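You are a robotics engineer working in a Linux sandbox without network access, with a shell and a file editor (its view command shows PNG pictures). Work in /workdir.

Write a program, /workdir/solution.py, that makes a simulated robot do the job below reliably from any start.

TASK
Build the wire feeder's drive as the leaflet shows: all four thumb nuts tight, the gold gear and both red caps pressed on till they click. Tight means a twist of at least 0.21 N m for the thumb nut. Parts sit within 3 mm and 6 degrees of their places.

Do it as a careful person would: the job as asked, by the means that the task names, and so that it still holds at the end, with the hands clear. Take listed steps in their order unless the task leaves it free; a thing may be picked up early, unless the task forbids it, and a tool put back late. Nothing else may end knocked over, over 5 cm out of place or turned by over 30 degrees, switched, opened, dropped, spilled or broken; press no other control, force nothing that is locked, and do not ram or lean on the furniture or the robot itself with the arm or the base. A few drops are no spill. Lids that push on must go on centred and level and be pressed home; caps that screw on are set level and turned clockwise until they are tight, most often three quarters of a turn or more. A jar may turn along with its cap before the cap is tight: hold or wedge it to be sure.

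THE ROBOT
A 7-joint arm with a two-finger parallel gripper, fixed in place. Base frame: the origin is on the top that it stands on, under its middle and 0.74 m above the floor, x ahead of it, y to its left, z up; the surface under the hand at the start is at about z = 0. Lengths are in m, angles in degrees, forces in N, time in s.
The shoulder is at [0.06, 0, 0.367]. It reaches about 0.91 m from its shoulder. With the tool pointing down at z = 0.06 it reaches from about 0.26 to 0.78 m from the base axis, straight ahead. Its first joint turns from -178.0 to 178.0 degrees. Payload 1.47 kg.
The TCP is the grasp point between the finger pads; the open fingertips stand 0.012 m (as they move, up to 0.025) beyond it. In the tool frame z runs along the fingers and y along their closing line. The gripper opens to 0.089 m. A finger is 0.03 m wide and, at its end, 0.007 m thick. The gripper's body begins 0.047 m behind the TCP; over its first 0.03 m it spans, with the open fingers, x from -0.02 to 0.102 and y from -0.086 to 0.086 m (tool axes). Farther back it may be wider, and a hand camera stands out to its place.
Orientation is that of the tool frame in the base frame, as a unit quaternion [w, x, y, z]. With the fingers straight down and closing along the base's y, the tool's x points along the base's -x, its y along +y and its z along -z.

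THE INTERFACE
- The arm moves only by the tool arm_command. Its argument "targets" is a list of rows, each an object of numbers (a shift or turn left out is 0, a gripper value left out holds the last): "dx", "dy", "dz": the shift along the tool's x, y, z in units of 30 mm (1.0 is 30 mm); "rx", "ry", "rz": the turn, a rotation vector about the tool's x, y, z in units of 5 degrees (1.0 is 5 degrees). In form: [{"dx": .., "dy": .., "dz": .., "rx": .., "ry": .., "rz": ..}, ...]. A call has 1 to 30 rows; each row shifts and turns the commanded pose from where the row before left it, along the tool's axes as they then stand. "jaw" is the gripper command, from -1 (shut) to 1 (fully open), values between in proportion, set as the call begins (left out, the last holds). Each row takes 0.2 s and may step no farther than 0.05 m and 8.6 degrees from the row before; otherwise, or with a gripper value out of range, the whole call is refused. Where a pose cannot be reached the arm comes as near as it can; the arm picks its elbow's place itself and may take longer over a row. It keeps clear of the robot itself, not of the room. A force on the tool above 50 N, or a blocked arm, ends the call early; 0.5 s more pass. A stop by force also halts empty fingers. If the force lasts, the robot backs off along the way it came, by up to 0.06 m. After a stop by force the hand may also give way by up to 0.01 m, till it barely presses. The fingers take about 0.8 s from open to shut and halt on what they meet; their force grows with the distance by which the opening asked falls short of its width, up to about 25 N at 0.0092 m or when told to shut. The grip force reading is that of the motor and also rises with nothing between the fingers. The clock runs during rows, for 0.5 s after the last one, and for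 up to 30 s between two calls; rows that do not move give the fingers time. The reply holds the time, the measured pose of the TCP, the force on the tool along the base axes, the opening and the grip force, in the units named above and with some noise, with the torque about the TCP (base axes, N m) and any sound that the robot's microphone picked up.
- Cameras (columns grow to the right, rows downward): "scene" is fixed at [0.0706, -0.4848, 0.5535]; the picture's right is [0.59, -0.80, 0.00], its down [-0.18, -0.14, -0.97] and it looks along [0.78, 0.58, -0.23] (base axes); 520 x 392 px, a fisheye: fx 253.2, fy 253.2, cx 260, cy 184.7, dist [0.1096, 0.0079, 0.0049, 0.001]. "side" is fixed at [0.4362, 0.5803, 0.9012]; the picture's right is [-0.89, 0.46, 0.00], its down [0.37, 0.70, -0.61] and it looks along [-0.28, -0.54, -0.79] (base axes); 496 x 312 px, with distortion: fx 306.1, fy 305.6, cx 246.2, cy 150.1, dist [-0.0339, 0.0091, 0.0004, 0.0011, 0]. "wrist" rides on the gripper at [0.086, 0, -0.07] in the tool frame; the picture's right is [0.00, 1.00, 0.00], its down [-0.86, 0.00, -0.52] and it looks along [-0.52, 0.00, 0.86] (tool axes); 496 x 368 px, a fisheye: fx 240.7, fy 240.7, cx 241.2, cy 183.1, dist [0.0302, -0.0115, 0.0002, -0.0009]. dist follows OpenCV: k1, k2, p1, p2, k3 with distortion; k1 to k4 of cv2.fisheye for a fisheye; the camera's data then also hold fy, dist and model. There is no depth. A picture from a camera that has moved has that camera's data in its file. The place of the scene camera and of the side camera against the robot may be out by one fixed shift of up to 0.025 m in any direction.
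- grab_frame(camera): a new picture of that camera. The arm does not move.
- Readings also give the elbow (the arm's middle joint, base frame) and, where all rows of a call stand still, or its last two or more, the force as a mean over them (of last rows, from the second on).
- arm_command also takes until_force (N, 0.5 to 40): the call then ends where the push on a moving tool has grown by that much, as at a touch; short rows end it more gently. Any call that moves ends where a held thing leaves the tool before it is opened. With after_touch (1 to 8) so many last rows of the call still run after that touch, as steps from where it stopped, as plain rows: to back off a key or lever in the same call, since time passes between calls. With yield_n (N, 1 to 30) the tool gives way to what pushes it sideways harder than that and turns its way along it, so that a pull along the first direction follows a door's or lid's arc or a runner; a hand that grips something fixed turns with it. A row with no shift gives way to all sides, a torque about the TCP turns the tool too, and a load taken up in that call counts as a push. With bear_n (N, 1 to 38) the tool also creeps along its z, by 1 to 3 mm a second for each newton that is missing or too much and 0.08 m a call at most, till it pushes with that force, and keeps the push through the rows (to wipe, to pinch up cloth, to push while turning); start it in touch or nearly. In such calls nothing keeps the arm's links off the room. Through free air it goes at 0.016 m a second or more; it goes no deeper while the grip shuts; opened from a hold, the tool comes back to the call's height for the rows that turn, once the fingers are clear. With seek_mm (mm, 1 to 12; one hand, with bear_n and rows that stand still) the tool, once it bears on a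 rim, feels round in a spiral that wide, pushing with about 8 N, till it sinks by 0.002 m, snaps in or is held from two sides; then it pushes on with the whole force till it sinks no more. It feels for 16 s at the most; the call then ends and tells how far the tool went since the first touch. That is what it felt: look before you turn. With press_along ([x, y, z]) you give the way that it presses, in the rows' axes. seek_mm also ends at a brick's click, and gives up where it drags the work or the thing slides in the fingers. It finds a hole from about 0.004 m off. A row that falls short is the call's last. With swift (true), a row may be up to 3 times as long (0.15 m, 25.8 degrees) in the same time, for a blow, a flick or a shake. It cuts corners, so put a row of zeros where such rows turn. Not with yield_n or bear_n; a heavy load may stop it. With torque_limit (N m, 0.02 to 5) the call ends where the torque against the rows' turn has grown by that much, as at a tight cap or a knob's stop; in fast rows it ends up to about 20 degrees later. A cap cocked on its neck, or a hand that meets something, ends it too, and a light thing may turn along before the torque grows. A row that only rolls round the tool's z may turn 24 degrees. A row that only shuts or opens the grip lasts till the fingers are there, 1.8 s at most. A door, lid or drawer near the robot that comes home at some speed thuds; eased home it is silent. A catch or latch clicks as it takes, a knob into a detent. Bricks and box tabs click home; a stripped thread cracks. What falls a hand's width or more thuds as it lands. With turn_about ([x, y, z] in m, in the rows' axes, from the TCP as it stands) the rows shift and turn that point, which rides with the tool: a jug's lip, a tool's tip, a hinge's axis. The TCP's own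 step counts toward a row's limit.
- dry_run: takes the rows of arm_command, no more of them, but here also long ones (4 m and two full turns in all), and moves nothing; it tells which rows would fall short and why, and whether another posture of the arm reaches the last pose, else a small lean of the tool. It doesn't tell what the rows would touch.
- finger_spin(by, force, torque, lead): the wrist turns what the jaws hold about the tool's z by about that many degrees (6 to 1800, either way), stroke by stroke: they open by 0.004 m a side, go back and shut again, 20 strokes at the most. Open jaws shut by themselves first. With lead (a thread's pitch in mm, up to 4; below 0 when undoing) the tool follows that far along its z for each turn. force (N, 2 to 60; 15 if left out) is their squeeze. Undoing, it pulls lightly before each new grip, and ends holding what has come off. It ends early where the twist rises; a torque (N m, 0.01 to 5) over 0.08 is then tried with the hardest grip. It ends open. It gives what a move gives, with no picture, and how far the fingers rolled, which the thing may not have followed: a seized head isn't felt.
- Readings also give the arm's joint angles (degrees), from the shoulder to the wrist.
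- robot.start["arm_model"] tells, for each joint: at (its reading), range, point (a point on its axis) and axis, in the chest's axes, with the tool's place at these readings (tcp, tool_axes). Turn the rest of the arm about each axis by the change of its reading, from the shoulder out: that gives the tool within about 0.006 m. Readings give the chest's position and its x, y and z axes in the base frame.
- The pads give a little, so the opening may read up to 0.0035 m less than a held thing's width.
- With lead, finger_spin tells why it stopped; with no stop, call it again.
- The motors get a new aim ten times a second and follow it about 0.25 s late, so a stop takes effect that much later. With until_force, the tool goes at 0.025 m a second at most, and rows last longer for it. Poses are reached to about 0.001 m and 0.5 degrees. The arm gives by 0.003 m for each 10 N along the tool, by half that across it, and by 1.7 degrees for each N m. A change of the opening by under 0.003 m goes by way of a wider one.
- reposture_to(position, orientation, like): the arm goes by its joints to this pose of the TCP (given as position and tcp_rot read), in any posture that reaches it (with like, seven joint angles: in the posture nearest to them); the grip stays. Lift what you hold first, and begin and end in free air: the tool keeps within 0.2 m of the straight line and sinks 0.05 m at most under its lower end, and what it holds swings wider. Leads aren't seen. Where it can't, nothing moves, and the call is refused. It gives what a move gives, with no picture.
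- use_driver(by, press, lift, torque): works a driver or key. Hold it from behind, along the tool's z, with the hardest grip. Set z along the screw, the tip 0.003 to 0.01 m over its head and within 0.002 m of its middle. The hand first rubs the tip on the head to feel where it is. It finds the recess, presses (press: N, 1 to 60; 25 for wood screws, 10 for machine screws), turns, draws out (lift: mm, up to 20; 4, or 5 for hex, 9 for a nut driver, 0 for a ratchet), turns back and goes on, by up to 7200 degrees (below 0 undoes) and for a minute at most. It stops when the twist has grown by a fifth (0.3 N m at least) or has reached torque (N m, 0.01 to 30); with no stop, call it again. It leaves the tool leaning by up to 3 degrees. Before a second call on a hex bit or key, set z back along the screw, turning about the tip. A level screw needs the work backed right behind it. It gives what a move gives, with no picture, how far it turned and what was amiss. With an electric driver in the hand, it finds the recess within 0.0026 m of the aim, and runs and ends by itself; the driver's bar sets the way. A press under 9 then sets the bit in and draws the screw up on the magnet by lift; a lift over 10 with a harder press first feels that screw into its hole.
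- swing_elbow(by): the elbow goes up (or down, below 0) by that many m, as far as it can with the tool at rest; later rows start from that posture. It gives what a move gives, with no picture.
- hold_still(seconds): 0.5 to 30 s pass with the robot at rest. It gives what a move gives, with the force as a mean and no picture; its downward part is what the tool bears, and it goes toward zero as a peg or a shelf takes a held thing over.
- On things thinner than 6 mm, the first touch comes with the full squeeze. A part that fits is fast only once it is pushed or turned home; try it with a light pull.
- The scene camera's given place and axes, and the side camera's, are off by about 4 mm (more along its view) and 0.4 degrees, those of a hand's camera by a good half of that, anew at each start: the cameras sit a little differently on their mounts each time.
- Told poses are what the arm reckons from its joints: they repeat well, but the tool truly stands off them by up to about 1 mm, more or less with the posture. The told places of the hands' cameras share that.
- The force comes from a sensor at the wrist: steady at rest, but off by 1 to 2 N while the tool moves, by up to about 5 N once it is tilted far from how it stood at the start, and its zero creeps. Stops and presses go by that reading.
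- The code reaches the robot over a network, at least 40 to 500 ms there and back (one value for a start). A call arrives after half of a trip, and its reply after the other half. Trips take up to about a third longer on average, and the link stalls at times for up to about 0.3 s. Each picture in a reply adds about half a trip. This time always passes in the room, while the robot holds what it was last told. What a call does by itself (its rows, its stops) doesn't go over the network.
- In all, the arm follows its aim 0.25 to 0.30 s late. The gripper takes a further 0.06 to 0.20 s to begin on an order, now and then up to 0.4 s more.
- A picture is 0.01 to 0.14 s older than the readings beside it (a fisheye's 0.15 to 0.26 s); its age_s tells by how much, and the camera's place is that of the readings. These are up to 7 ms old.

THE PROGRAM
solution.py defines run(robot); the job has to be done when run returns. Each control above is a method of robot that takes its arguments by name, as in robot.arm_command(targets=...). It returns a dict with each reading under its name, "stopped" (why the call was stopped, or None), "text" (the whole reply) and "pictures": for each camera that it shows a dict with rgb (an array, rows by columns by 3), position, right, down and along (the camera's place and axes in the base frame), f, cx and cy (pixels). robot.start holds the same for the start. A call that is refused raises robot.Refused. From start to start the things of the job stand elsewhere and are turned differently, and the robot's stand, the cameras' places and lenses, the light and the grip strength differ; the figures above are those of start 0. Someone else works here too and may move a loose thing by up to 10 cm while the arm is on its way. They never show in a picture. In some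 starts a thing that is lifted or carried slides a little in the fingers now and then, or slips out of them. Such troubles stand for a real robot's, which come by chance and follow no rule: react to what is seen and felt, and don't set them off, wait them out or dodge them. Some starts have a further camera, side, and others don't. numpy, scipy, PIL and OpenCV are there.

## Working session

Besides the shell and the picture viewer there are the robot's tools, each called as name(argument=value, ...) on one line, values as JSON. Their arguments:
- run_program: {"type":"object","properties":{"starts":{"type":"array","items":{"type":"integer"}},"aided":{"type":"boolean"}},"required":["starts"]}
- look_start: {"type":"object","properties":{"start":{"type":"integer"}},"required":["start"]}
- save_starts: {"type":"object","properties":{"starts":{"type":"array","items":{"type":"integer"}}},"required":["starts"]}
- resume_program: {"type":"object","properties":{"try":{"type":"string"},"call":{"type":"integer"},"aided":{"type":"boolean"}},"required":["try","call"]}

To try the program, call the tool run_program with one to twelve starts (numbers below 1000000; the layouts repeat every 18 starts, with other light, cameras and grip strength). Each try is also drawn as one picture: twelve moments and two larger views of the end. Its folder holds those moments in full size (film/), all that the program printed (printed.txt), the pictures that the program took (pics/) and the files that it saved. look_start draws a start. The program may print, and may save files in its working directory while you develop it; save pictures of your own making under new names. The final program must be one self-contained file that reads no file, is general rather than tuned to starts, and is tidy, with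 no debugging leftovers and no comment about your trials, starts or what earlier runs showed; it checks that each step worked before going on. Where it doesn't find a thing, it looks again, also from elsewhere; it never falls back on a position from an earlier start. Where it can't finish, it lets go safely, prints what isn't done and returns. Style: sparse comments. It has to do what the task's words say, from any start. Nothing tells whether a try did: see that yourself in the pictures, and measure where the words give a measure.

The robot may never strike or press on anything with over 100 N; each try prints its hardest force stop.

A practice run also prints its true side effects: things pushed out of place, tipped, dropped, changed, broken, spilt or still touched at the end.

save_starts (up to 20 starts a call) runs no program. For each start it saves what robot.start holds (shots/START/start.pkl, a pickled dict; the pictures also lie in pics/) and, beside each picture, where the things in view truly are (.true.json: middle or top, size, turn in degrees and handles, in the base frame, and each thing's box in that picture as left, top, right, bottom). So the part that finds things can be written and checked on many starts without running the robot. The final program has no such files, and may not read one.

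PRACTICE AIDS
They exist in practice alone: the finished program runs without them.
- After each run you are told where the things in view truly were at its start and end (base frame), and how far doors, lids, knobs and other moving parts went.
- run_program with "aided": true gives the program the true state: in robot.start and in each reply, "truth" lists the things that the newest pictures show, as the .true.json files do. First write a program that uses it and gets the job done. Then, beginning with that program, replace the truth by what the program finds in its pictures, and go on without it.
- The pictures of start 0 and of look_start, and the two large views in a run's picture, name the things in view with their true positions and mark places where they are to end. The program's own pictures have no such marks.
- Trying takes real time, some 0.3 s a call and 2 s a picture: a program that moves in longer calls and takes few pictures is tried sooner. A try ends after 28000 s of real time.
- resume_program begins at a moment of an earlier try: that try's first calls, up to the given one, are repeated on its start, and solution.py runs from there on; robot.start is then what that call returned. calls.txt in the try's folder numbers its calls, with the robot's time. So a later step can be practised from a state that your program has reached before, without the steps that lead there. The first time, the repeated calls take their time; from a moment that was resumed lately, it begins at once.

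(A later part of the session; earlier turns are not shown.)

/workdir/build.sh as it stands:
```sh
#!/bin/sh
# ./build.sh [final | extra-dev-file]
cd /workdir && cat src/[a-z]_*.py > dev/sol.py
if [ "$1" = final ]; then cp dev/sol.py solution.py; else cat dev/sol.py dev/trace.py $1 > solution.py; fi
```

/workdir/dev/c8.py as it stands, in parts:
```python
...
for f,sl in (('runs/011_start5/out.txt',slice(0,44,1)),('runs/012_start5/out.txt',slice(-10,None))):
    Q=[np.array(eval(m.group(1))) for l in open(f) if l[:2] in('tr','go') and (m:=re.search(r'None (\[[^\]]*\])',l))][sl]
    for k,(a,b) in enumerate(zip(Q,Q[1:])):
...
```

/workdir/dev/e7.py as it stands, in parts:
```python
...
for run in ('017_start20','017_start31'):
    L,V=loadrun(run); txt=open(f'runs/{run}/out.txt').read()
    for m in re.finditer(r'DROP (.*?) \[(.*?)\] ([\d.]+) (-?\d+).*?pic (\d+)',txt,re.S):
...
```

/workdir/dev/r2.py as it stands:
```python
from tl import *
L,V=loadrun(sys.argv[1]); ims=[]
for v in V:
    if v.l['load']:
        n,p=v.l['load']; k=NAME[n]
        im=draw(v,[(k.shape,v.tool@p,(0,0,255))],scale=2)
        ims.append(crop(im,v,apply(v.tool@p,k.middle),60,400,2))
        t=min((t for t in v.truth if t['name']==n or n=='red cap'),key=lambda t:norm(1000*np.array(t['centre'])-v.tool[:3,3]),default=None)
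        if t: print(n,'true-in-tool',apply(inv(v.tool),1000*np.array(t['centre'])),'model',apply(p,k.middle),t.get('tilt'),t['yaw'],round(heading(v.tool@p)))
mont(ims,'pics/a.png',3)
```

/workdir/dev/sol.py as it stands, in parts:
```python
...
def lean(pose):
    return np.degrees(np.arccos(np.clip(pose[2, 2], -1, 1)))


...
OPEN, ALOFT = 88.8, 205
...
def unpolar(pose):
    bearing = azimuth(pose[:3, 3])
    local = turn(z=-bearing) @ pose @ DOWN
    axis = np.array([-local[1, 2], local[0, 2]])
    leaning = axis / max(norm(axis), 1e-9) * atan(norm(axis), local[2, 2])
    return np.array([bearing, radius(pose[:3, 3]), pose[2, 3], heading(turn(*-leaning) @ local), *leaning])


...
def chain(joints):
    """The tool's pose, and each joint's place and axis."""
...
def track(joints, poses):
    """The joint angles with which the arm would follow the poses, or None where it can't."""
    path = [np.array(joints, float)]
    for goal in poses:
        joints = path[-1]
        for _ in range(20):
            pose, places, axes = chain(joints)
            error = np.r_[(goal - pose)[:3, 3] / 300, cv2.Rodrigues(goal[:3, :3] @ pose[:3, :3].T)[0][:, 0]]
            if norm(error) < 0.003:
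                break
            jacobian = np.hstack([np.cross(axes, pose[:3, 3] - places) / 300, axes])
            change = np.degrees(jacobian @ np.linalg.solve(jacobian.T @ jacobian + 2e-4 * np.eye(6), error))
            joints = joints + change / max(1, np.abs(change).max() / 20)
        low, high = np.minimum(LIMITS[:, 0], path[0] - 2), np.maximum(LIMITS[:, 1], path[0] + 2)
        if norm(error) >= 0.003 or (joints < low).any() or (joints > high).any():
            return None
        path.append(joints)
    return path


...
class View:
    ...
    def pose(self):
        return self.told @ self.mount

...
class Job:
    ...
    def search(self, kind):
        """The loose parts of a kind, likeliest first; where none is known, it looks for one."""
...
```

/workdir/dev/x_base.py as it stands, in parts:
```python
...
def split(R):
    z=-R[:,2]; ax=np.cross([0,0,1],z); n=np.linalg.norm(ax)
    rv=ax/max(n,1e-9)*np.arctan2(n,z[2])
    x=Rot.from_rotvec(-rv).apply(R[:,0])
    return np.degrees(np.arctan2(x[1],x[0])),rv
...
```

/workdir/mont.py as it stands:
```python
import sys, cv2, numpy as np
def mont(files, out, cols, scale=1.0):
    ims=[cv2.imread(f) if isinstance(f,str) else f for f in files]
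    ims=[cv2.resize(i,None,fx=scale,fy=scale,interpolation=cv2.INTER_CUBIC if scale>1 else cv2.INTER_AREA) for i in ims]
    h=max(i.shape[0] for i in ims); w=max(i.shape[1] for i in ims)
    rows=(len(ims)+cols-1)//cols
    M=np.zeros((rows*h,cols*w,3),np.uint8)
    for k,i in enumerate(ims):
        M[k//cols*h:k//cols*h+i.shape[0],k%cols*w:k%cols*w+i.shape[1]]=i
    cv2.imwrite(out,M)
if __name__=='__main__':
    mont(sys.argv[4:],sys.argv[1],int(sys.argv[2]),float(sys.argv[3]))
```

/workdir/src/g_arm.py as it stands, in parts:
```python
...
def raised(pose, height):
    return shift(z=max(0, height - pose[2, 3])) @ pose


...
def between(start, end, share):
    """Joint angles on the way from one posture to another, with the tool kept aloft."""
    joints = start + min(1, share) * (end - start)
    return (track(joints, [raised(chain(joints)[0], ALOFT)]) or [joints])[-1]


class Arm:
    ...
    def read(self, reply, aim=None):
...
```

```bash
cd /workdir && cat > dev/rf.py <<'EOF'
from tl import *
import re,ast
np.set_printoptions(precision=0)
def show(run,first=0,last=10**6,cnt=40):
    n=0
    for i,l in enumerate(open(f'runs/{run}/out.txt')):
        if not first<=i<=last: continue
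        if 'REFUSED' in l:
            d=ast.literal_eval(l[l.index('{'):]); q=np.array(d['like']); print(i,'   REF',unpolar(chain(q)[0]),q,l[l.index('_to')+4:l.index('{')][:25]); n+=1
        elif ' rep ' in l or ' arm ' in l and '#' in l:
            q=np.array(ast.literal_eval(re.findall(r'\[[^\]]*\]',l)[-1]),float); print(i,l.split()[2],'   ',unpolar(chain(q)[0]),q); n+=1
        if n>cnt: break
show(sys.argv[1],*map(int,sys.argv[2:]))
EOF
OPENBLAS_NUM_THREADS=1 python3 dev/rf.py 020_start54 55 500 45
```

```text
56 arm     [-47. 320. 188.  69.   1.   0.] [  9. -26. -60. 156. -33.  43. -45.]
67 arm     [-47. 313.  96. -14.   0.   0.] [  7.   8. -49. 160.  23.  16.  -3.]
73 arm     [-47. 322.  99. -10.   0.  -1.] [  6.   8. -48. 159.  22.  16.  -6.]
74 arm     [-47. 314.  44. -10.  -0.   0.] [-12.  22. -23. 154.  54.  10. -30.]
75 arm     [-47. 314.  44. -10.  -0.   0.] [-12.  22. -23. 154.  54.  10. -30.]
76 arm     [-40. 265. 202. -46.   0.   1.] [ -4. -36. -40. 165. -30.  49.  68.]
77 rep     [-40. 270. 204. -45.  -0.   0.] [-40. -29.   0. 166.   0.  43.  45.]
78 rep     [-33. 429. 205. -40.   4. -23.] [-60.  -5.  31. 154.  34.   8.  12.]
79    REF [-36. 452. 205. -47.  -6. -29.] [-89.  26.  75. 138.  94. -37. -45.] it found no way there; no
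80    REF [-35. 465. 205. -44.  -2. -32.] [-69.  12.  51. 138. 100. -18. -48.] it found no way there; no
81 rep     [-34. 465. 207. -41.   1. -31.] [-55.   2.  27. 153.  28.  -7.  18.]
82    REF [-36. 454. 205. -47.  -6. -30.] [-88.  25.  74. 138.  94. -36. -45.] it found no way there; no
83    REF [-35. 462. 205. -45.  -4. -31.] [-82.  17.  65. 138.  95. -26. -44.] it found no way there; no
84    REF [-35. 465. 205. -44.  -3. -32.] [-74.  13.  55. 138.  97. -20. -46.] it found no way there; no
85    REF [-35. 466. 205. -44.  -2. -32.] [-65.  11.  45. 137. 104. -16. -53.] it found no way there; no
86    REF [-34. 466. 205. -43.  -1. -32.] [-59.  10.  39. 135. 113. -15. -62.] it found no way there; no
87 rep     [-34. 468. 208. -43.  -1. -32.] [-24.   3.  -1. 151.  43.  -8.   8.]
88    REF [-35. 466. 205. -44.  -2. -32.] [-64.  11.  45. 137. 104. -16. -53.] it found no way there; no
89 arm     [-31. 406.  76.  -1.   0.  -1.] [-11.  21. -17. 142.  20.  18. -14.]
90 arm     [-31. 404.  49.  -0.  -0.  -1.] [-14.  26. -13. 141.  23.  14. -17.]
91 arm     [-31. 404.  49.  -0.  -0.  -1.] [-14.  26. -13. 141.  23.  14. -17.]
92 arm     [-30. 399.  95.  -1.   0.   0.] [ -8.  17. -20. 143.  16.  22. -11.]
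94 arm     [-30. 406. 191. -70.   0.  -0.] [  3.   1. -33. 141.   1.  38.  69.]
103 arm     [-30. 399.  95.   6.  -1.   0.] [ -8.  17. -20. 143.  14.  22. -16.]
109 arm     [-31. 399.  95.   1.   0.   0.] [ -9.  17. -20. 143.  16.  22. -13.]
110 arm     [-30. 403.  48.   2.   0.  -1.] [-14.  26. -12. 141.  23.  14. -19.]
111 arm     [-30. 403.  48.   2.   0.  -1.] [-14.  26. -12. 141.  23.  14. -19.]
112 arm     [-20. 268. 202. -44.  -1.   0.] [ -5. -30. -17. 166. -13.  44.  54.]
113 rep     [-20. 270. 204. -45.  -0.   0.] [-20. -29.   0. 166.   0.  43.  45.]
114 rep     [-13. 427. 198. -41.   4. -23.] [-39.  -4.  30. 154.  34.   8.  12.]
115    REF [-16. 453. 205. -47.  -6. -29.] [-69.  26.  75. 138.  94. -37. -45.] it found no way there; no
116    REF [-15. 465. 205. -44.  -2. -32.] [-50.  12.  51. 138. 100. -18. -48.] it found no way there; no
117 rep     [-14. 464. 206. -42.   1. -31.] [-33.   2.  25. 153.  29.  -7.  18.]
118    REF [-16. 454. 205. -47.  -6. -30.] [-69.  25.  74. 138.  94. -36. -45.] it found no way there; no
119    REF [-15. 462. 205. -45.  -4. -31.] [-62.  17.  66. 138.  94. -26. -44.] it found no way there; no
120    REF [-15. 465. 205. -44.  -3. -32.] [-54.  13.  55. 138.  97. -20. -46.] it found no way there; no
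121    REF [-15. 466. 205. -44.  -2. -32.] [-45.  11.  45. 137. 104. -16. -53.] it found no way there; no
122    REF [-14. 466. 205. -43.  -1. -32.] [-39.  10.  39. 135. 113. -15. -63.] it found no way there; no
123 rep     [-14. 467. 207. -43.  -1. -32.] [ -4.   3.  -1. 151.  44.  -8.   7.]
124    REF [-15. 466. 205. -44.  -2. -32.] [-44.  11.  45. 137. 104. -16. -53.] it found no way there; no
125 arm     [-26. 372.  69. -88.  -0.   1.] [ 11.  22. -31. 146.  36.  19.  62.]
126 arm     [-26. 380.  50. -89.   0.  -1.] [  6.  26. -24. 144.  43.  15.  57.]
127 arm     [-26. 378.  50. -88.  -0.  -0.] [  6.  26. -25. 144.  42.  16.  57.]
128 arm     [-26. 376.  96. -88.  -0.   0.] [ 17.  17. -38. 147.  28.  22.  68.]
130 arm     [-25. 387. 190.   0.  -0.  -0.] [ 16.  -3. -41. 145.  -4.  37.   3.]
138 arm     [-26. 372.  95. -87.   0.   1.] [ 17.  17. -38. 147.  28.  23.  66.]
```

```bash
cd /workdir && cat > dev/rg.py <<'EOF'
from tl import *
import re,ast
np.set_printoptions(precision=0)
rows=[]
for f in sorted(glob.glob('runs/01[6-9]_*/out.txt')+glob.glob('runs/020_*/out.txt')):
    q0=None; load=False
    for l in open(f):
        if 'REFUSED' in l and 'like' in l:
            d=ast.literal_eval(l[l.index('{'):]); rows.append((0,load,q0,np.array(d['like']),f[5:16]))
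        elif re.search(r'#\d+ (rep|arm) ',l):
            q=np.array(ast.literal_eval(re.findall(r'\[[^\]]*\]',l)[-1]),float)
            if ' rep ' in l: rows.append((1,load,q0,q,f[5:16]))
            q0=q; load=float(re.search(r'gap [\d.]+/([\d.]+)',l).group(1))>10
out=[]
for ok,load,a,b,f in rows:
    P=[chain(q)[0] for q in np.linspace(a,b,13)]
    tilt=[180-lean(p) for p in P]; X=np.array([p[:3,3] for p in P])
    up=np.array([p[2,:3] for p in P]); ang=lambda u,v:np.degrees(np.arccos(np.clip(u@v,-1,1)))
    e=ang(up[0],up[-1])
    dev=max(min(ang(u,up[0]),ang(u,up[-1])) for u in up); dev0=max(ang(u,up[0]) for u in up)
    out.append((ok,load,max(tilt)-max(tilt[0],tilt[-1]),dev,dev0-e,e,min(X[0,2],X[-1,2])-X[:,2].min(),X[:,2].min(),np.abs(a-b).max()))
out=np.array(out)
for ok in (1,0):
  for load in (0,1):
    o=out[(out[:,0]==ok)&(out[:,1]==load)]
    if len(o): print('ok',ok,'load',load,len(o),'\n',np.percentile(o[:,2:],[0,10,50,90,100],axis=0))
seen=set()
for o,r in zip(out,rows):
    k=tuple((o[2:]/4).round())
    if not o[0] and k not in seen: seen.add(k); print(o[2:],r[2],r[3],r[4])
EOF
OPENBLAS_NUM_THREADS=1 python3 dev/rg.py | head -70
```

```text
ok 1 load 0 130 
 [[  0.   0.   0.   0.   0. 108.  14.]
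 [  0.   0.   0.   0.   0. 159.  22.]
 [  0.   2.   0.   4.   0. 204.  36.]
 [  1.  15.   1.  29.   4. 409.  76.]
 [ 24.  25.  21.  36.  52. 471. 145.]]
ok 1 load 1 273 
 [[  0.   0.   0.   0.   0. 136.   0.]
 [  0.   0.   0.   1.   0. 198.   5.]
 [  0.   1.   0.   2.   0. 204.  23.]
 [  0.  12.   0.  24.   0. 207.  36.]
 [  2.  15.   2.  30.  10. 241.  61.]]
ok 0 load 1 427 
 [[  0.   0.   0.   0.   0. 121.   3.]
 [  2.   3.   2.   1.   0. 183.  59.]
 [  3.   4.   2.   3.   0. 203.  66.]
 [ 27.  27.  24.   9.  21. 205.  79.]
 [ 28.  29.  28.  14.  37. 205.  87.]]
[  0.   7.   0.  13.   0. 128.  41.] [ -69.   30.  119.  157.  142.  -45. -120.] [-47.  16.  89. 160. 107. -25. -79.] 019_start19
[  0.   4.   0.   8.   0. 121.  27.] [-54.  22.  98. 160. 115. -33. -89.] [-38.  11.  78. 162.  92. -17. -62.] 019_start19
[  0.   3.   0.   6.   0. 124.  18.] [-54.  22.  98. 160. 115. -33. -89.] [-43.  14.  84. 161. 100. -21. -71.] 019_start19
[  0.   2.   0.   5.   0. 127.  12.] [-54.  22.  98. 160. 115. -33. -89.] [-46.  16.  88. 160. 105. -24. -77.] 019_start19
[  0.   2.   0.   3.   0. 130.   8.] [-54.  22.  98. 160. 115. -33. -89.] [-48.  17.  91. 160. 109. -26. -81.] 019_start19
[  0.   1.   0.   3.   0. 133.   5.] [-54.  22.  98. 160. 115. -33. -89.] [-50.  18.  93. 160. 111. -28. -84.] 019_start19
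[  0.   1.   0.   2.   0. 134.   4.] [-54.  22.  98. 160. 115. -33. -89.] [-51.  19.  95. 160. 113. -29. -86.] 019_start19
[  0.   0.   0.   1.   0. 133.   3.] [-52.  21.  96. 160. 112. -31. -86.] [-50.  18.  93. 160. 111. -28. -84.] 019_start19
[  2.   4.   0.   8.   2. 155.  40.] [-22.  30.  65. 143.  80. -39. -31.] [ -2.   4.  34. 156.  40.  -4.   6.] 019_start19
[  5.   6.   3.   9.   1. 203.  60.] [-60.  -5.  31. 154.  34.   8.  12.] [-89.  26.  75. 138.  94. -37. -45.] 020_start54
[  3.   5.   2.   9.   0. 205.  66.] [-60.  -5.  31. 154.  34.   8.  12.] [-69.  12.  51. 138. 100. -18. -48.] 020_start54
[  5.   6.   2.   4.   2. 203.  66.] [-55.   2.  27. 153.  28.  -7.  18.] [-88.  25.  74. 138.  94. -36. -45.] 020_start54
[  3.   3.   3.   2.   0. 205.  69.] [-55.   2.  27. 153.  28.  -7.  18.] [-74.  13.  55. 138.  97. -20. -46.] 020_start54
[  3.   3.   3.   1.   0. 205.  76.] [-55.   2.  27. 153.  28.  -7.  18.] [-65.  11.  45. 137. 104. -16. -53.] 020_start54
[  3.   3.   3.   1.   0. 205.  85.] [-55.   2.  27. 153.  28.  -7.  18.] [-59.  10.  39. 135. 113. -15. -62.] 020_start54
[  2.   3.   2.   1.   0. 205.  61.] [-24.   3.  -1. 151.  43.  -8.   8.] [-64.  11.  45. 137. 104. -16. -53.] 020_start54
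[  4.   6.   3.  10.   0. 198.  60.] [-39.  -4.  30. 154.  34.   8.  12.] [-69.  26.  75. 138.  94. -37. -45.] 020_start54
[  2.   6.   2.  10.   0. 198.  66.] [-39.  -4.  30. 154.  34.   8.  12.] [-50.  12.  51. 138. 100. -18. -48.] 020_start54
[  5.   6.   2.   4.   3. 202.  65.] [-33.   2.  25. 153.  29.  -7.  18.] [-69.  25.  74. 138.  94. -36. -45.] 020_start54
[  4.   4.   2.   3.   0. 205.  65.] [-33.   2.  25. 153.  29.  -7.  18.] [-62.  17.  66. 138.  94. -26. -44.] 020_start54
[  2.   3.   2.   1.   0. 205.  60.] [ -4.   3.  -1. 151.  44.  -8.   7.] [-44.  11.  45. 137. 104. -16. -53.] 020_start54
[  4.   5.   3.   9.   0. 200.  58.] [-39.  -4.  30. 154.  36.   7.  10.] [-69.  26.  75. 138.  94. -37. -45.] 020_start54
[  2.   5.   2.   9.   0. 200.  64.] [-39.  -4.  30. 154.  36.   7.  10.] [-50.  12.  51. 138. 100. -18. -48.] 020_start54
[  5.   6.   2.   4.   1. 201.  64.] [-34.   3.  26. 153.  30.  -8.  17.] [-69.  25.  74. 138.  94. -36. -45.] 020_start54
[  4.   4.   2.   3.   0. 202.  64.] [-34.   3.  26. 153.  30.  -8.  17.] [-62.  17.  65. 138.  94. -26. -44.] 020_start54
[  3.   3.   2.   2.   0. 202.  67.] [-34.   3.  26. 153.  30.  -8.  17.] [-54.  13.  55. 138.  97. -20. -46.] 020_start54
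[  3.   3.   3.   1.   0. 202.  74.] [-34.   3.  26. 153.  30.  -8.  17.] [-45.  11.  46. 137. 104. -16. -53.] 020_start54
[  3.   3.   3.   1.   0. 202.  82.] [-34.   3.  26. 153.  30.  -8.  17.] [-39.  10.  39. 135. 112. -15. -62.] 020_start54
[  5.   5.   3.   9.   3. 202.  59.] [-38.  -5.  29. 154.  35.   7.  12.] [-69.  26.  75. 138.  94. -37. -45.] 020_start54
[  5.   6.   2.   4.   3. 202.  63.] [-35.   2.  27. 153.  31.  -7.  16.] [-69.  25.  74. 138.  94. -36. -45.] 020_start54
[  3.   3.   3.   1.   0. 205.  73.] [-35.   2.  27. 153.  31.  -7.  16.] [-45.  11.  46. 137. 104. -17. -53.] 020_start54
[  3.   3.   3.   1.   0. 205.  81.] [-35.   2.  27. 153.  31.  -7.  16.] [-41.  10.  40. 135. 112. -15. -62.] 020_start54
[  2.   2.   2.   1.   0. 201.  62.] [ -9.   3.   4. 152.  42.  -8.   9.] [-45.  11.  46. 137. 104. -16. -53.] 020_start54
[  2.   3.   2.   1.   0. 205.  63.] [ -6.   3.   0. 151.  41.  -8.   9.] [-45.  11.  45. 137. 104. -16. -53.] 020_start54
[  4.   4.   2.   3.   0. 205.  63.] [-34.   2.  26. 153.  32.  -8.  16.] [-62.  17.  65. 138.  95. -26. -44.] 020_start54
[  3.   3.   2.   2.   0. 205.  66.] [-34.   2.  26. 153.  32.  -8.  16.] [-54.  13.  55. 138.  98. -20. -46.] 020_start54
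[  5.   6.   2.   4.   2. 203.  66.] [-34.   2.  26. 153.  28.  -7.  19.] [-69.  25.  74. 138.  94. -36. -45.] 020_start54
[  4.   5.   3.   9.   3. 202.  58.] [-39.  -5.  30. 154.  36.   8.  10.] [-69.  26.  75. 137.  94. -37. -45.] 020_start54
[  3.   3.   2.   2.   0. 201.  66.] [ 12.   3. -25. 153. -32.  -8. -15.] [ 34.  13. -56. 138. -98. -20.  46.] 020_start57
[  3.   3.   3.   1.   0. 201.  72.] [ 12.   3. -25. 153. -32.  -8. -15.] [  25.   11.  -46.  137. -104.  -16.   53.] 020_start57
[  3.   3.   3.   1.   0. 201.  80.] [ 12.   3. -25. 153. -32.  -8. -15.] [  20.   10.  -40.  135. -112.  -15.   62.] 020_start57
[  4.   5.   3.   8.   3. 202.  57.] [-40.  -5. -32. 154. -37.   7. -10.] [-11.  26. -75. 138. -94. -37.  45.] 020_start57
[  2.   4.   2.   9.   0. 205.  62.] [-40.  -5. -32. 154. -37.   7. -10.] [-29.  12. -52. 138. -99. -18.  47.] 020_start57
[  5.   6.   2.   4.   0. 201.  62.] [-43.   3. -29. 153. -32.  -8. -16.] [-11.  25. -74. 138. -94. -36.  45.] 020_start57
[  5.   6.   2.   4.   2. 203.  67.] [-34.   2.  26. 153.  27.  -7.  20.] [-69.  25.  74. 138.  94. -36. -45.] 020_start58
[  3.   3.   2.   2.   0. 205.  70.] [-34.   2.  26. 153.  27.  -7.  20.] [-54.  13.  55. 138.  97. -20. -46.] 020_start58
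[  4.   7.   0.   7.  28. 175.  76.] [  8.   3.   5. 152.  33.  -7.  14.] [-52.  37.  81. 135.  96. -51. -49.] 020_start58
[  4.   5.   2.   4.  11. 192.  68.] [  8.   3.   5. 152.  33.  -7.  14.] [-47.  25.  73. 137.  94. -37. -46.] 020_start58
[  3.   3.   2.   3.   1. 202.  61.] [  8.   3.   5. 152.  33.  -7.  14.] [-39.  17.  63. 138.  94. -27. -44.] 020_start58
[  2.   2.   2.   1.   0. 205.  54.] [ 23.   4.  -7. 150.  48.  -8.   3.] [-19.  11.  40. 137. 102. -16. -51.] 020_start58
[ 23.  24.  20.  14.  33. 172.  84.] [  36.   46. -121.  160.   29.   80.   16.] [-33. -38. -54. 163. -15.  79.  66.] 020_start62
[ 25.  25.  17.   8.  30. 175.  80.] [  43.   39. -125.  162.   26.   86.   19.] [-37. -33. -47. 163.  -7.  74.  58.] 020_start62
```

```bash
cd /workdir && python3 - <<'EOF'
p='src/g_arm.py'; s=open(p).read()
s=s.replace('''    return (track(joints, [raised(chain(joints)[0], ALOFT)]) or [joints])[-1]
''','''    pose, places, axes = chain(joints)
    rise = np.cross(axes, pose[:3, 3] - places)[:, 2] * (0, 1, 0, 1, 0, 0, 0)
    return joints + np.degrees(rise * max(0, ALOFT - pose[2, 3]) / (rise @ rise))
''')
open(p,'w').write(s)
EOF
./build.sh
grep -n -B14 -A8 -m1 "TROUBLE" runs/020_start59/out.txt | cut -c1-210; grep -A3 "TROUBLE" runs/020_start59/out.txt | tail -8| cut -c1-210
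```

```text
156- 172.1 goal [238.7 450.4  89.5] plate shift [0.42, -0.03, 0.31]
157- 175.6 #107 arm 7 rz0 {'until_force': 5} [238.4 450.1  89. ] F [-0.3, -0.5, 1.0] Tz 0.02 gap 22.0/27.5 [38, 31, 29, 124, -30, 31, 19] row 7: the force on the tool changed by as much a  
158- 175.6 touch at -0.5
159- 175.6 seated [-0.3 -0.3 -0.5]
160- 177.2 #108 arm 1 rz0 {'jaw': -0.37} [238.4 450.1  88.9] F [0.0, 0.1, 0.5] Tz 0.01 gap 27.9/0.0 [38, 31, 29, 124, -30, 31, 19]   
161- 178.2 #109 arm 2 rz0  [239.  449.  138.7] F [-0.4, -0.1, -0.2] Tz 0.0 gap 27.9/0.0 [34, 24, 34, 125, -23, 37, 15]   
162- 178.2 ===== step 5 roll gear 0.0s [([65.0, 421.0, 89.0, -5.0], -10.0)]
163- 178.2 grip 0.1s roll gear [204.  94.  14.] yaw -0 lean 0 sc 0.62+0.02 ([33.0, 172.0, 43.0, -23.0, -0.0, 0.0], -9.7, '')
164- 180.4 #110 arm 7 rz33 {'jaw': -0.23} [195.4 234.1 204.5] F [0.0, 0.2, 0.0] Tz 0.01 gap 34.1/0.1 [31, -33, 33, 165, 24, 46, 5]   
165- 181.9 #111 rep 0 rz0  [195.  233.7 205. ] F [-0.3, 0.0, 0.1] Tz 0.01 gap 34.1/0.1 [60, -29, 0, 166, 0, 43, 23]   
166- 183.4 #112 rep 0 rz0  [230.8 396.2 205.2] F [0.7, -0.7, -0.5] Tz 0.07 gap 34.1/0.1 [39, -5, 32, 154, 35, 8, -11]   
167- 185.3 #113 rep 0 rz0  [257.9 407.1 205. ] F [1.3, 0.1, -0.9] Tz 0.1 gap 34.1/0.1 [11, 24, 74, 138, 95, -35, -67]   
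168- 187.1 #114 rep 0 rz0  [225.2 286.1 255.4] F [-0.1, 0.0, 0.3] Tz 0.01 gap 34.1/0.0 [-6, 61, 102, 129, 120, -81, -94]   
169- 189.4 #115 arm 7 rz27  [206.9 100.6 127. ] F [-0.2, 0.2, 0.3] Tz 0.01 gap 34.1/0.1 [-51, 25, 103, 164, 130, -32, -92]   SHORT
170: 189.4 TROUBLE the arm fell short of its aim
171- 189.4 ===== step 5 roll gear 0.0s [([65.0, 421.0, 89.0, -45.0], -10.0)]
172- 190.9 #116 arm 4 rz-22 {'jaw': 1.0} [286.1 147.9 189.2] F [-0.4, 0.0, 0.0] Tz 0.0 gap 88.7/0.0 [-42, 42, 96, 144, 127, -56, -121]   
173- 192.0 #118 pic 24
174- 192.0 found 0.3s 
175-         pressure arm [237.8 252.3  19. ] yaw -122 lean 0 sc 0.76+0.07 
176-         thumb nut [307.8  59.    8.5] yaw -0 lean 0 sc 0.79+0.07 
177-         roll gear [204.4  93.9  14. ] yaw -0 lean 0 sc 0.66+0.06 
178-         pressure roll [340.6 188.3   6. ] yaw -0 lean 0 sc 0.64+0.09 
--
 268.6 TROUBLE the arm fell short of its aim
 268.6 ===== step 5 roll gear 0.0s [([65.0, 421.0, 89.0, -45.0], -10.0)]
 270.9 #164 arm 7 rz-43 {'jaw': 1.0} [286.9 148.1 189.7] F [-0.3, 0.1, 0.2] Tz 0.01 gap 88.7/0.1 [-41, 46, 97, 144, 124, -60, -116]   
 272.0 #166 pic 32
--
 278.2 TROUBLE the arm fell short of its aim
 279.2 #170 arm 2 rz0  [208.8  98.3 200.4] F [0.1, 0.3, 0.2] Tz 0.0 gap 34.1/0.0 [-65, 42, 122, 161, 136, -54, -75]   
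```

```bash
cd /workdir && grep -v REFUSED runs/020_start57/out.txt | grep -B5 -A75 -m1 "slipped" | cut -c1-200 | sed 's/F \[[^]]*\] Tz [-0-9.]* //'
```

```text
 239.5 grip 0.0s outlet guide [ 259.9 -420.9   19.8] yaw -61 lean 0 sc 0.71+0.10 ([-65.0, 460.0, 47.0, 4.0, -0.0, -0.0], -9.5, '')
 240.7 #183 arm 1 rz-3 {'jaw': -0.41} [ 256.1 -415.8   96.9] gap 25.5/0.1 [-80, 24, 14, 130, -13, 27, 6]   
 243.4 #184 arm 5 rz-0 {'until_force': 5} [ 256.8 -416.2   47.2] gap 25.5/0.1 [-77, 32, 10, 129, -16, 21, 8]   
 244.6 #185 arm 1 rz0 {'jaw': -1.0} [ 256.7 -416.2   47.1] gap 13.9/28.5 [-77, 32, 10, 129, -16, 21, 8]   
 246.9 #186 arm 9 rz-46  [ 224.6 -311.5  158.9] gap 0.0/22.6 [-85, -4, 24, 153, 2, 30, -29] row 8: the held thing left the tool; the commande  
 246.9 TROUBLE the outlet guide slipped out of the fingers
 246.9 ===== step 0 outlet guide 0.0s [([-6.0, 150.0, 85.0, 51.0], -9.5)]
 248.5 #187 arm 5 rz28 {'jaw': 1.0} [ 229.3 -320.1  189.2] gap 88.7/0.0 [-86, -7, 24, 150, 5, 37, -3]   
 249.6 #189 pic 24
 249.6 found 0.5s 
         thumb nut [ 255.6 -174.6    8.5] yaw 0 lean 0 sc 0.74+0.05 
         outlet guide [ 303.7 -397.     7. ] yaw -85 lean 90 sc 0.72+0.09 
         pressure roll [ 169.7 -196.4    6. ] yaw 0 lean 0 sc 0.77+0.05 
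         roll gear [ 209.5 -297.2   14. ] yaw 0 lean 0 sc 0.63+0.08 
         grooved roll [  77.3 -300.5    6. ] yaw 0 lean 0 sc 0.75+0.06
 249.6 grip 0.1s outlet guide [ 303.7 -397.     7. ] yaw -85 lean 90 sc 0.72+0.09 ([-58.0, 460.0, 26.0, -117.0, 0.0, 0.0], 21.1, 'slanted')
 254.6 #190 arm 17 rz113 {'jaw': -0.19} [ 303.1 -391.3   75.5] gap 36.0/0.0 [-68, 27, 9, 130, -10, 24, 124]   
 255.7 #192 pic 25
 255.7 found 0.2s 
         outlet guide [ 303.  -396.9    7. ] yaw -84 lean 90 sc 0.78+0.10
 255.7 grip 0.0s outlet guide [ 303.  -396.9    7. ] yaw -84 lean 90 sc 0.78+0.10 ([-58.0, 460.0, 26.0, -116.0, 0.0, 0.0], 21.1, 'slanted')
 257.1 #193 arm 1 rz-2 {'jaw': -0.19} [ 303.  -391.3   77.1] gap 36.0/0.0 [-68, 27, 9, 130, -10, 24, 123]   
 260.0 #194 arm 6 rz0 {'until_force': 5} [ 302.7 -391.8   29.6] gap 36.0/0.2 [-66, 34, 6, 128, -11, 18, 124] row 6: the force on the tool changed by as much a  
 261.0 #195 arm 2 rz-0  [ 301.8 -390.2   76.1] gap 36.0/0.0 [-67, 26, 8, 130, -8, 24, 122]   
 261.0 TROUBLE the fingers didn't get the outlet guide
 261.0 ===== step 0 outlet guide 0.0s [([-6.0, 150.0, 85.0, 51.0], -9.5)]
 263.3 #196 arm 8 rz-45 {'jaw': 1.0} [ 308.5 -405.3  190. ] gap 88.4/0.1 [-78, 13, 20, 126, -7, 42, 75]   
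 264.4 #198 pic 26
 264.4 found 0.5s 
         outlet guide [ 301.2 -392.9    7. ] yaw -79 lean 90 sc 0.77+0.08 
         roll gear [ 209.9 -297.4   14. ] yaw -0 lean 0 sc 0.65+0.06
 264.4 grip 0.0s outlet guide [ 301.2 -392.9    7. ] yaw -79 lean 90 sc 0.77+0.08 ([-58.0, 455.0, 26.0, -111.0, 0.0, 0.0], 21.0, 'slanted')
 267.3 #199 arm 7 rz41 {'jaw': -0.19} [ 300.9 -388.4   76.1] gap 35.7/0.0 [-67, 26, 8, 131, -9, 23, 117]   
 268.4 #201 pic 27
 268.4 found 0.2s 
         outlet guide [ 300.9 -392.8    7. ] yaw -79 lean 90 sc 0.78+0.10
 268.4 grip 0.0s outlet guide [ 300.9 -392.8    7. ] yaw -79 lean 90 sc 0.78+0.10 ([-58.0, 455.0, 26.0, -111.0, 0.0, 0.0], 21.0, 'slanted')
 269.7 #202 arm 1 rz0 {'jaw': -0.19} [ 299.8 -387.    76.9] gap 35.7/0.1 [-67, 26, 8, 131, -8, 24, 117]   
 272.4 #203 arm 6 rz-0 {'until_force': 5} [ 300.3 -387.    28.2] gap 36.5/2.1 [-66, 34, 6, 129, -12, 17, 120]   
 273.6 #204 arm 1 rz0 {'jaw': -1.0} [ 302.7 -387.5   34.2] gap 28.1/27.6 [-66, 33, 7, 130, -12, 17, 119]   
 275.5 #205 arm 1 rz0 {'jaw': -0.19} [ 302.5 -387.3   34.6] gap 35.7/0.0 [-66, 33, 7, 130, -11, 17, 119]   
 276.5 #206 arm 1 rz0  [ 297.2 -385.7   68.4] gap 35.7/0.1 [-67, 27, 8, 131, -10, 23, 118]   
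 276.5 TROUBLE the arm fell short of its aim
 276.5 ===== step 0 outlet guide 0.0s [([-6.0, 150.0, 85.0, 51.0], -9.5)]
 278.6 #207 arm 7 rz-41 {'jaw': 1.0} [ 306.8 -401.7  190.7] gap 88.7/0.1 [-74, 12, 16, 127, -5, 41, 74]   
 279.7 #209 pic 28
 279.7 found 0.5s 
         outlet guide [ 300.6 -393.4    7. ] yaw -81 lean 90 sc 0.76+0.08 
         roll gear [ 209.6 -297.6   14. ] yaw -0 lean 0 sc 0.64+0.06
 279.7 grip 0.0s outlet guide [ 300.6 -393.4    7. ] yaw -81 lean 90 sc 0.76+0.08 ([-58.0, 456.0, 26.0, -112.0, 0.0, 0.0], 21.1, 'slanted')
 282.6 #210 arm 7 rz42 {'jaw': -0.19} [ 299.9 -387.2   76.4] gap 36.5/0.1 [-67, 26, 8, 131, -8, 24, 118]   
 283.6 #212 pic 29
 283.6 found 0.2s 
         outlet guide [ 300.6 -393.4    7. ] yaw -80 lean 90 sc 0.77+0.10
 283.6 grip 0.0s outlet guide [ 300.6 -393.4    7. ] yaw -80 lean 90 sc 0.77+0.10 ([-58.0, 456.0, 26.0, -112.0, 0.0, 0.0], 21.1, 'slanted')
 285.0 #213 arm 1 rz0 {'jaw': -0.19} [ 299.  -387.8   76.5] gap 36.5/0.1 [-67, 26, 8, 131, -8, 24, 118]   
 287.9 #214 arm 6 rz0 {'until_force': 5} [ 299.9 -388.    28.7] gap 36.5/0.3 [-66, 34, 6, 129, -11, 17, 121] row 6: the force on the tool changed by as much a  
 289.4 #215 arm 1 rz0 {'jaw': -1.0} [ 301.8 -389.2   34.4] gap 28.1/28.0 [-66, 33, 6, 130, -11, 17, 120]   
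 290.8 #216 arm 1 rz0 {'jaw': -0.19} [ 301.7 -389.1   34.6] gap 36.0/0.1 [-66, 33, 6, 130, -11, 17, 120]   
 291.7 #217 arm 1 rz0  [ 297.8 -386.4   70.6] gap 36.0/0.0 [-66, 27, 7, 131, -9, 23, 119]   
 291.7 TROUBLE the arm fell short of its aim
 291.7 ===== step 0 outlet guide 0.0s [([-6.0, 150.0, 85.0, 51.0], -9.5)]
 293.7 #218 arm 7 rz-42 {'jaw': 1.0} [ 306.1 -402.5  190.4] gap 88.7/0.1 [-74, 12, 16, 127, -5, 42, 74]   
 294.8 #220 pic 30
 294.8 found 0.3s 
         outlet guide [ 300.6 -394.7    7. ] yaw -80 lean 90 sc 0.76+0.09 
         roll gear [ 209.7 -297.6   14. ] yaw -0 lean 0 sc 0.65+0.07
 301.5 #221 arm 27 rz-137 {'jaw': 1.0} [513.9  68.5 190.9] gap 88.7/0.0 [-24, 12, 32, 129, -10, 42, 7]   
 302.6 #223 pic 31
 302.6 found 0.6s 
         red cap [431.6 -46.4   7.7] yaw 0 lean 0 sc 0.74+0.06 
         pressure arm [468.8 161.   19. ] yaw 139 lean 0 sc 0.73+0.02 
         drive gear [506.6  66.7  12. ] yaw 0 lean 0 sc 0.74+0.09 
         thumb nut [545.1 232.1   8.5] yaw -0 lean 0 sc 0.79+0.07 
         middle guide [393.9  77.4  19.8] yaw 143 lean 0 sc 0.66+0.06
 306.0 #224 arm 9 rz37 {'jaw': 1.0} [ 330.3 -144.4  188.9] gap 88.7/0.1 [-43, -18, 16, 160, 9, 38, -7]   
 307.1 #226 pic 32
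 307.1 found 0.4s 
         red cap [430.9 -46.8   7.7] yaw -0 lean 0 sc 0.81+0.07 
         red cap [353.5 -85.3   7.7] yaw 0 lean 0 sc 0.79+0.08 
         thumb nut [ 255.7 -174.6    8.5] yaw 0 lean 0 sc 0.79+0.07 
```

```bash
cd /workdir && cat > dev/o.sh <<'EOF'
#!/bin/sh
# o.sh run from to : compact log
grep -v REFUSED runs/$1/out.txt | awk -v a=$2 -v b=$3 '/^ *[0-9]+\.[0-9] /{t=$1} t>=a && t<=b' | grep -v "^         \| found \| pic " | sed 's/F \[\([^]]*\)\] Tz [-0-9.]* /F[\1] /; s/the force on the tool changed by as much a/touch/; s/  */ /g; s/, /,/g' | cut -c1-190
EOF
chmod +x dev/o.sh; grep "TROUBLE" runs/020_start58/out.txt runs/020_start63/out.txt runs/020_start69/out.txt; grep -n "exceed\|above 50\|stopped by\|blocked\|the force on the tool [^c]" runs/020_start63/out.txt | cut -c1-250; grep "slanted" runs/020_start58/out.txt | cut -c1-170
```

```text
runs/020_start58/out.txt: 141.6 TROUBLE the outlet guide slipped out of the fingers
runs/020_start58/out.txt: 183.5 TROUBLE the arm fell short of its aim
runs/020_start58/out.txt: 195.9 TROUBLE the fingers didn't get the outlet guide
runs/020_start58/out.txt: 208.0 TROUBLE the fingers didn't get the outlet guide
runs/020_start58/out.txt: 541.0 TROUBLE the fingers didn't get the outlet guide
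runs/020_start58/out.txt: 862.0 TROUBLE the fingers didn't get the outlet guide
runs/020_start58/out.txt:1187.3 TROUBLE the fingers didn't get the outlet guide
runs/020_start63/out.txt: 320.8 TROUBLE the pressure arm didn't go home
runs/020_start69/out.txt: 109.3 TROUBLE the middle guide isn't where it was
runs/020_start69/out.txt: 217.8 TROUBLE the drive gear isn't where it was
runs/020_start69/out.txt: 941.3 TROUBLE the pressure roll slipped out of the fingers
runs/020_start69/out.txt: 959.1 TROUBLE the pressure roll slipped out of the fingers
runs/020_start69/out.txt: 976.3 TROUBLE the pressure roll slipped out of the fingers
304: 320.8 #223 arm 3 rz0 {'bear_n': 10, 'seek_mm': 2} [ 198.7 -220.9   71.3] F [0.0, 0.3, 3.2] Tz -0.02 gap 20.1/27.8 [-19, 8, -29, 168, 35, 6, -148] row 3: the force on the tool passed its limit at   
 148.0 grip 0.1s outlet guide [549.5 -64.8   7. ] yaw 43 lean 90 sc 0.70+0.05 ([-9.0, 485.0, 36.0, -42.0, 31.0, 13.0], 38.1, 'slanted')
 152.6 grip 0.1s outlet guide [549.7 -65.1   7. ] yaw 43 lean 90 sc 0.68+0.10 ([-9.0, 485.0, 36.0, -43.0, 31.0, 13.0], 37.9, 'slanted')
 171.2 grip 0.0s outlet guide [ 579.3 -120.3    7. ] yaw -9 lean 90 sc 0.74+0.08 ([-13.0, 527.0, 26.0, -86.0, -0.0, 0.0], 20.8, 'slanted')
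 174.9 grip 0.0s outlet guide [ 579.2 -121.     7. ] yaw -10 lean 90 sc 0.78+0.10 ([-13.0, 527.0, 26.0, -86.0, -0.0, 0.0], 20.8, 'slanted')
 186.2 grip 0.0s outlet guide [ 578.3 -122.3    7. ] yaw -8 lean 90 sc 0.74+0.08 ([-13.0, 527.0, 26.0, -84.0, -0.0, 0.0], 20.8, 'slanted')
 190.1 grip 0.0s outlet guide [ 578.2 -123.1    7. ] yaw -9 lean 90 sc 0.78+0.10 ([-13.0, 527.0, 26.0, -85.0, -0.0, 0.0], 20.8, 'slanted')
 198.6 grip 0.0s outlet guide [ 573.9 -122.9    7. ] yaw -5 lean 90 sc 0.74+0.08 ([-14.0, 522.0, 26.0, -81.0, -0.0, 0.0], 20.7, 'slanted')
 202.2 grip 0.0s outlet guide [ 573.7 -123.4    7. ] yaw -5 lean 90 sc 0.77+0.10 ([-14.0, 522.0, 26.0, -82.0, -0.0, 0.0], 20.7, 'slanted')
 525.2 grip 0.1s outlet guide [ 571.5 -123.3    7. ] yaw -3 lean 90 sc 0.73+0.08 ([-14.0, 520.0, 26.0, -80.0, -0.0, 0.0], 20.7, 'slanted')
 535.0 grip 0.0s outlet guide [ 572.  -124.1    7. ] yaw -4 lean 90 sc 0.77+0.10 ([-14.0, 521.0, 26.0, -80.0, -0.0, 0.0], 20.7, 'slanted')
 846.2 grip 0.1s outlet guide [ 567.5 -124.     7. ] yaw 1 lean 90 sc 0.72+0.08 ([-14.0, 517.0, 26.0, -76.0, -0.0, 0.0], 20.7, 'slanted')
 856.2 grip 0.0s outlet guide [ 567.8 -123.9    7. ] yaw 0 lean 90 sc 0.75+0.10 ([-14.0, 517.0, 26.0, -76.0, -0.0, 0.0], 20.7, 'slanted')
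1171.6 grip 0.1s outlet guide [ 562.1 -125.5    7. ] yaw -0 lean 90 sc 0.74+0.08 ([-14.0, 512.0, 26.0, -76.0, -0.0, 0.0], 20.7, 'slanted')
1181.5 grip 0.0s outlet guide [ 563.2 -125.6    7. ] yaw 3 lean 90 sc 0.76+0.10 ([-14.0, 513.0, 26.0, -73.0, -0.0, 0.0], 20.7, 'slanted')
```

```bash
cd /workdir && dev/o.sh 020_start63 305 326; echo; dev/o.sh 020_start63 350 400 | grep -A12 "load"; echo; dev/o.sh 020_start69 930 980 | grep -B3 TROUB; grep "touch at\|===== step" runs/020_start63/out.txt runs/020_start69/out.txt runs/020_start59/out.txt -h | awk '/step/{n=$5" "$6} /touch/{printf "%s %s; ", n, $4}'; OPENBLAS_NUM_THREADS=1 python3 dev/r2.py 020_start63
```

```text
 305.4 #215 rep 0 rz0 [353.9 -8.3 205.2] F[0.6,-0.3,-0.6] gap 20.1/27.8 [3,-26,-4,164,-5,38,-40] 
 306.3 #216 rep 0 rz0 [331.5 0.2 204.3] F[0.0,0.1,-0.9] gap 20.1/27.6 [1,-29,0,166,-1,43,-44] 
 307.1 #217 rep 0 rz0 [330.2 0.6 204.4] F[-0.4,0.0,-1.2] gap 20.1/27.9 [1,-29,0,166,-1,43,-44] 
 309.3 #218 arm 8 rz-22 [ 199.2 -221.6 119.5] F[-0.1,0.2,-0.5] gap 20.1/28.4 [-22,-12,-42,170,-24,21,-108] 
 310.3 load [-0.8 0.7]
 310.3 goal [ 199.4 -220.7 75.6] plate shift [-0.28,0.05,-0.48]
 312.7 #221 arm 6 rz-0 {'until_force': 5} [ 199.6 -220.1 91.1] F[-0.2,0.4,-0.8] gap 20.1/27.4 [-11,-2,-48,171,-6,11,-120] row 5: touch 
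 312.7 touch at 15.5
 316.7 #222 arm 17 rz0 {'bear_n': 6} [ 198.9 -220.9 81. ] F[-1.4,-3.1,-1.9] gap 20.1/27.8 [-10,4,-42,170,18,8,-136] 
 320.8 #223 arm 3 rz0 {'bear_n': 10,'seek_mm': 2} [ 198.7 -220.9 71.3] F[0.0,0.3,3.2] gap 20.1/27.8 [-19,8,-29,168,35,6,-148] row 3: the force on the tool passed its limit at 
 320.8 TROUBLE the pressure arm didn't go home
 322.6 #224 arm 3 rz0 {'until_force': 15} [ 198.4 -220.8 100.7] F[0.0,0.2,-0.5] gap 20.1/27.9 [-8,-7,-57,170,-22,14,-109] 


 937.2 #382 arm 6 rz0 {'until_force': 5} [649.1 319.1 26.1] F[-0.1,1.0,0.8] gap 50.7/0.0 [34,66,-9,66,11,49,-7] 
 939.1 #383 arm 1 rz0 {'jaw': -1.0} [649.4 319. 26.4] F[0.0,0.5,1.1] gap 39.2/27.8 [34,66,-9,66,11,49,-7] 
 941.3 #384 arm 12 rz-60 [538.8 325.7 135.2] F[-0.7,2.1,0.6] gap 0.0/14.9 [40,35,-7,101,6,44,-20] row 8: the held thing left the tool; the commande 
 941.3 TROUBLE the pressure roll slipped out of the fingers
--
 955.1 #392 arm 5 rz-0 {'until_force': 5} [646.2 326.9 26.4] F[0.6,0.3,2.9] gap 50.3/0.2 [36,66,-11,66,13,49,13] 
 957.0 #393 arm 1 rz0 {'jaw': -1.0} [645.8 327.2 25.2] F[-0.2,0.8,0.7] gap 39.2/27.5 [36,66,-11,66,14,49,13] 
 959.1 #394 arm 15 rz-80 [567.7 329.4 119.4] F[0.2,1.8,2.5] gap 0.0/22.9 [41,41,-10,94,10,45,-4] row 7: the held thing left the tool; the commande 
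 959.1 TROUBLE the pressure roll slipped out of the fingers
--
 972.1 #402 arm 5 rz0 {'until_force': 5} [653.5 323.1 25.2] F[0.0,1.0,0.9] gap 51.4/0.1 [33,67,-8,64,9,49,-6] 
 974.0 #403 arm 1 rz0 {'jaw': -1.0} [653.6 322.9 25.4] F[-0.1,0.8,0.9] gap 38.9/27.8 [33,66,-8,64,9,49,-6] 
 976.3 #404 arm 12 rz-60 [531.2 327.1 132.7] F[-0.6,2.0,0.7] gap 0.0/20.4 [40,34,-5,103,4,43,-21] row 8: the held thing left the tool; the commande 
 976.3 TROUBLE the pressure roll slipped out of the fingers
outlet guide 7.6; middle guide 0.4; inlet guide 8.0; drive gear 0.5; roll gear -0.5; roll gear -0.0; pressure arm 15.2; pressure arm 15.5; pressure arm 15.7; grooved roll 5.3; outlet guide 6.8; middle guide -0.4; inlet guide 6.8; drive gear 18.3; roll gear 27.7; roll gear -0.7; pressure arm -0.9; pressure arm 15.1; grooved roll -0.1; grooved roll 3.4; thumb nut 12.7; thumb nut 12.5; thumb nut 12.4; thumb nut 12.7; pressure roll 0.5; pressure roll -0.6; red cap 9.3; red cap 0.4; outlet guide -0.7; middle guide 7.8; inlet guide 7.6; drive gear -0.5; roll gear -0.5; outlet guide true-in-tool [ 5.5  -0.23 26.8 ] model [ 5.25 -0.   27.25] 0 -135.0 45
middle guide true-in-tool [ 1.2   0.02 26.39] model [-0.28 -0.   26.65] 0 -135.0 45
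inlet guide true-in-tool [-4.86  0.05 26.62] model [-5.49 -0.   26.65] 0 -135.0 -135
drive gear true-in-tool [ 0.87 -0.18 26.4 ] model [ 0.16 -0.   26.9 ] 0 80.0 5
roll gear true-in-tool [-0.13 -0.13 28.7 ] model [-0.58 -0.   28.5 ] 0 -83.0 15
roll gear true-in-tool [-1.74 -0.42 29.  ] model [-0.34 -0.   29.  ] 1 5.0 -5
pressure arm true-in-tool [-21.81   0.12  10.2 ] model [-21.66   0.    10.1 ] 0 -157.0 -157
pressure arm true-in-tool [22.14 -0.42 10.83] model [22.24 -0.   10.4 ] 1 67.0 67
pressure arm true-in-tool [22.33 -0.12  9.09] model [22.55 -0.    9.59] 1 67.0 67
grooved roll true-in-tool [-0.76  0.19 19.7 ] model [ 0.27 -0.   19.8 ] 0 163.0 -75
```

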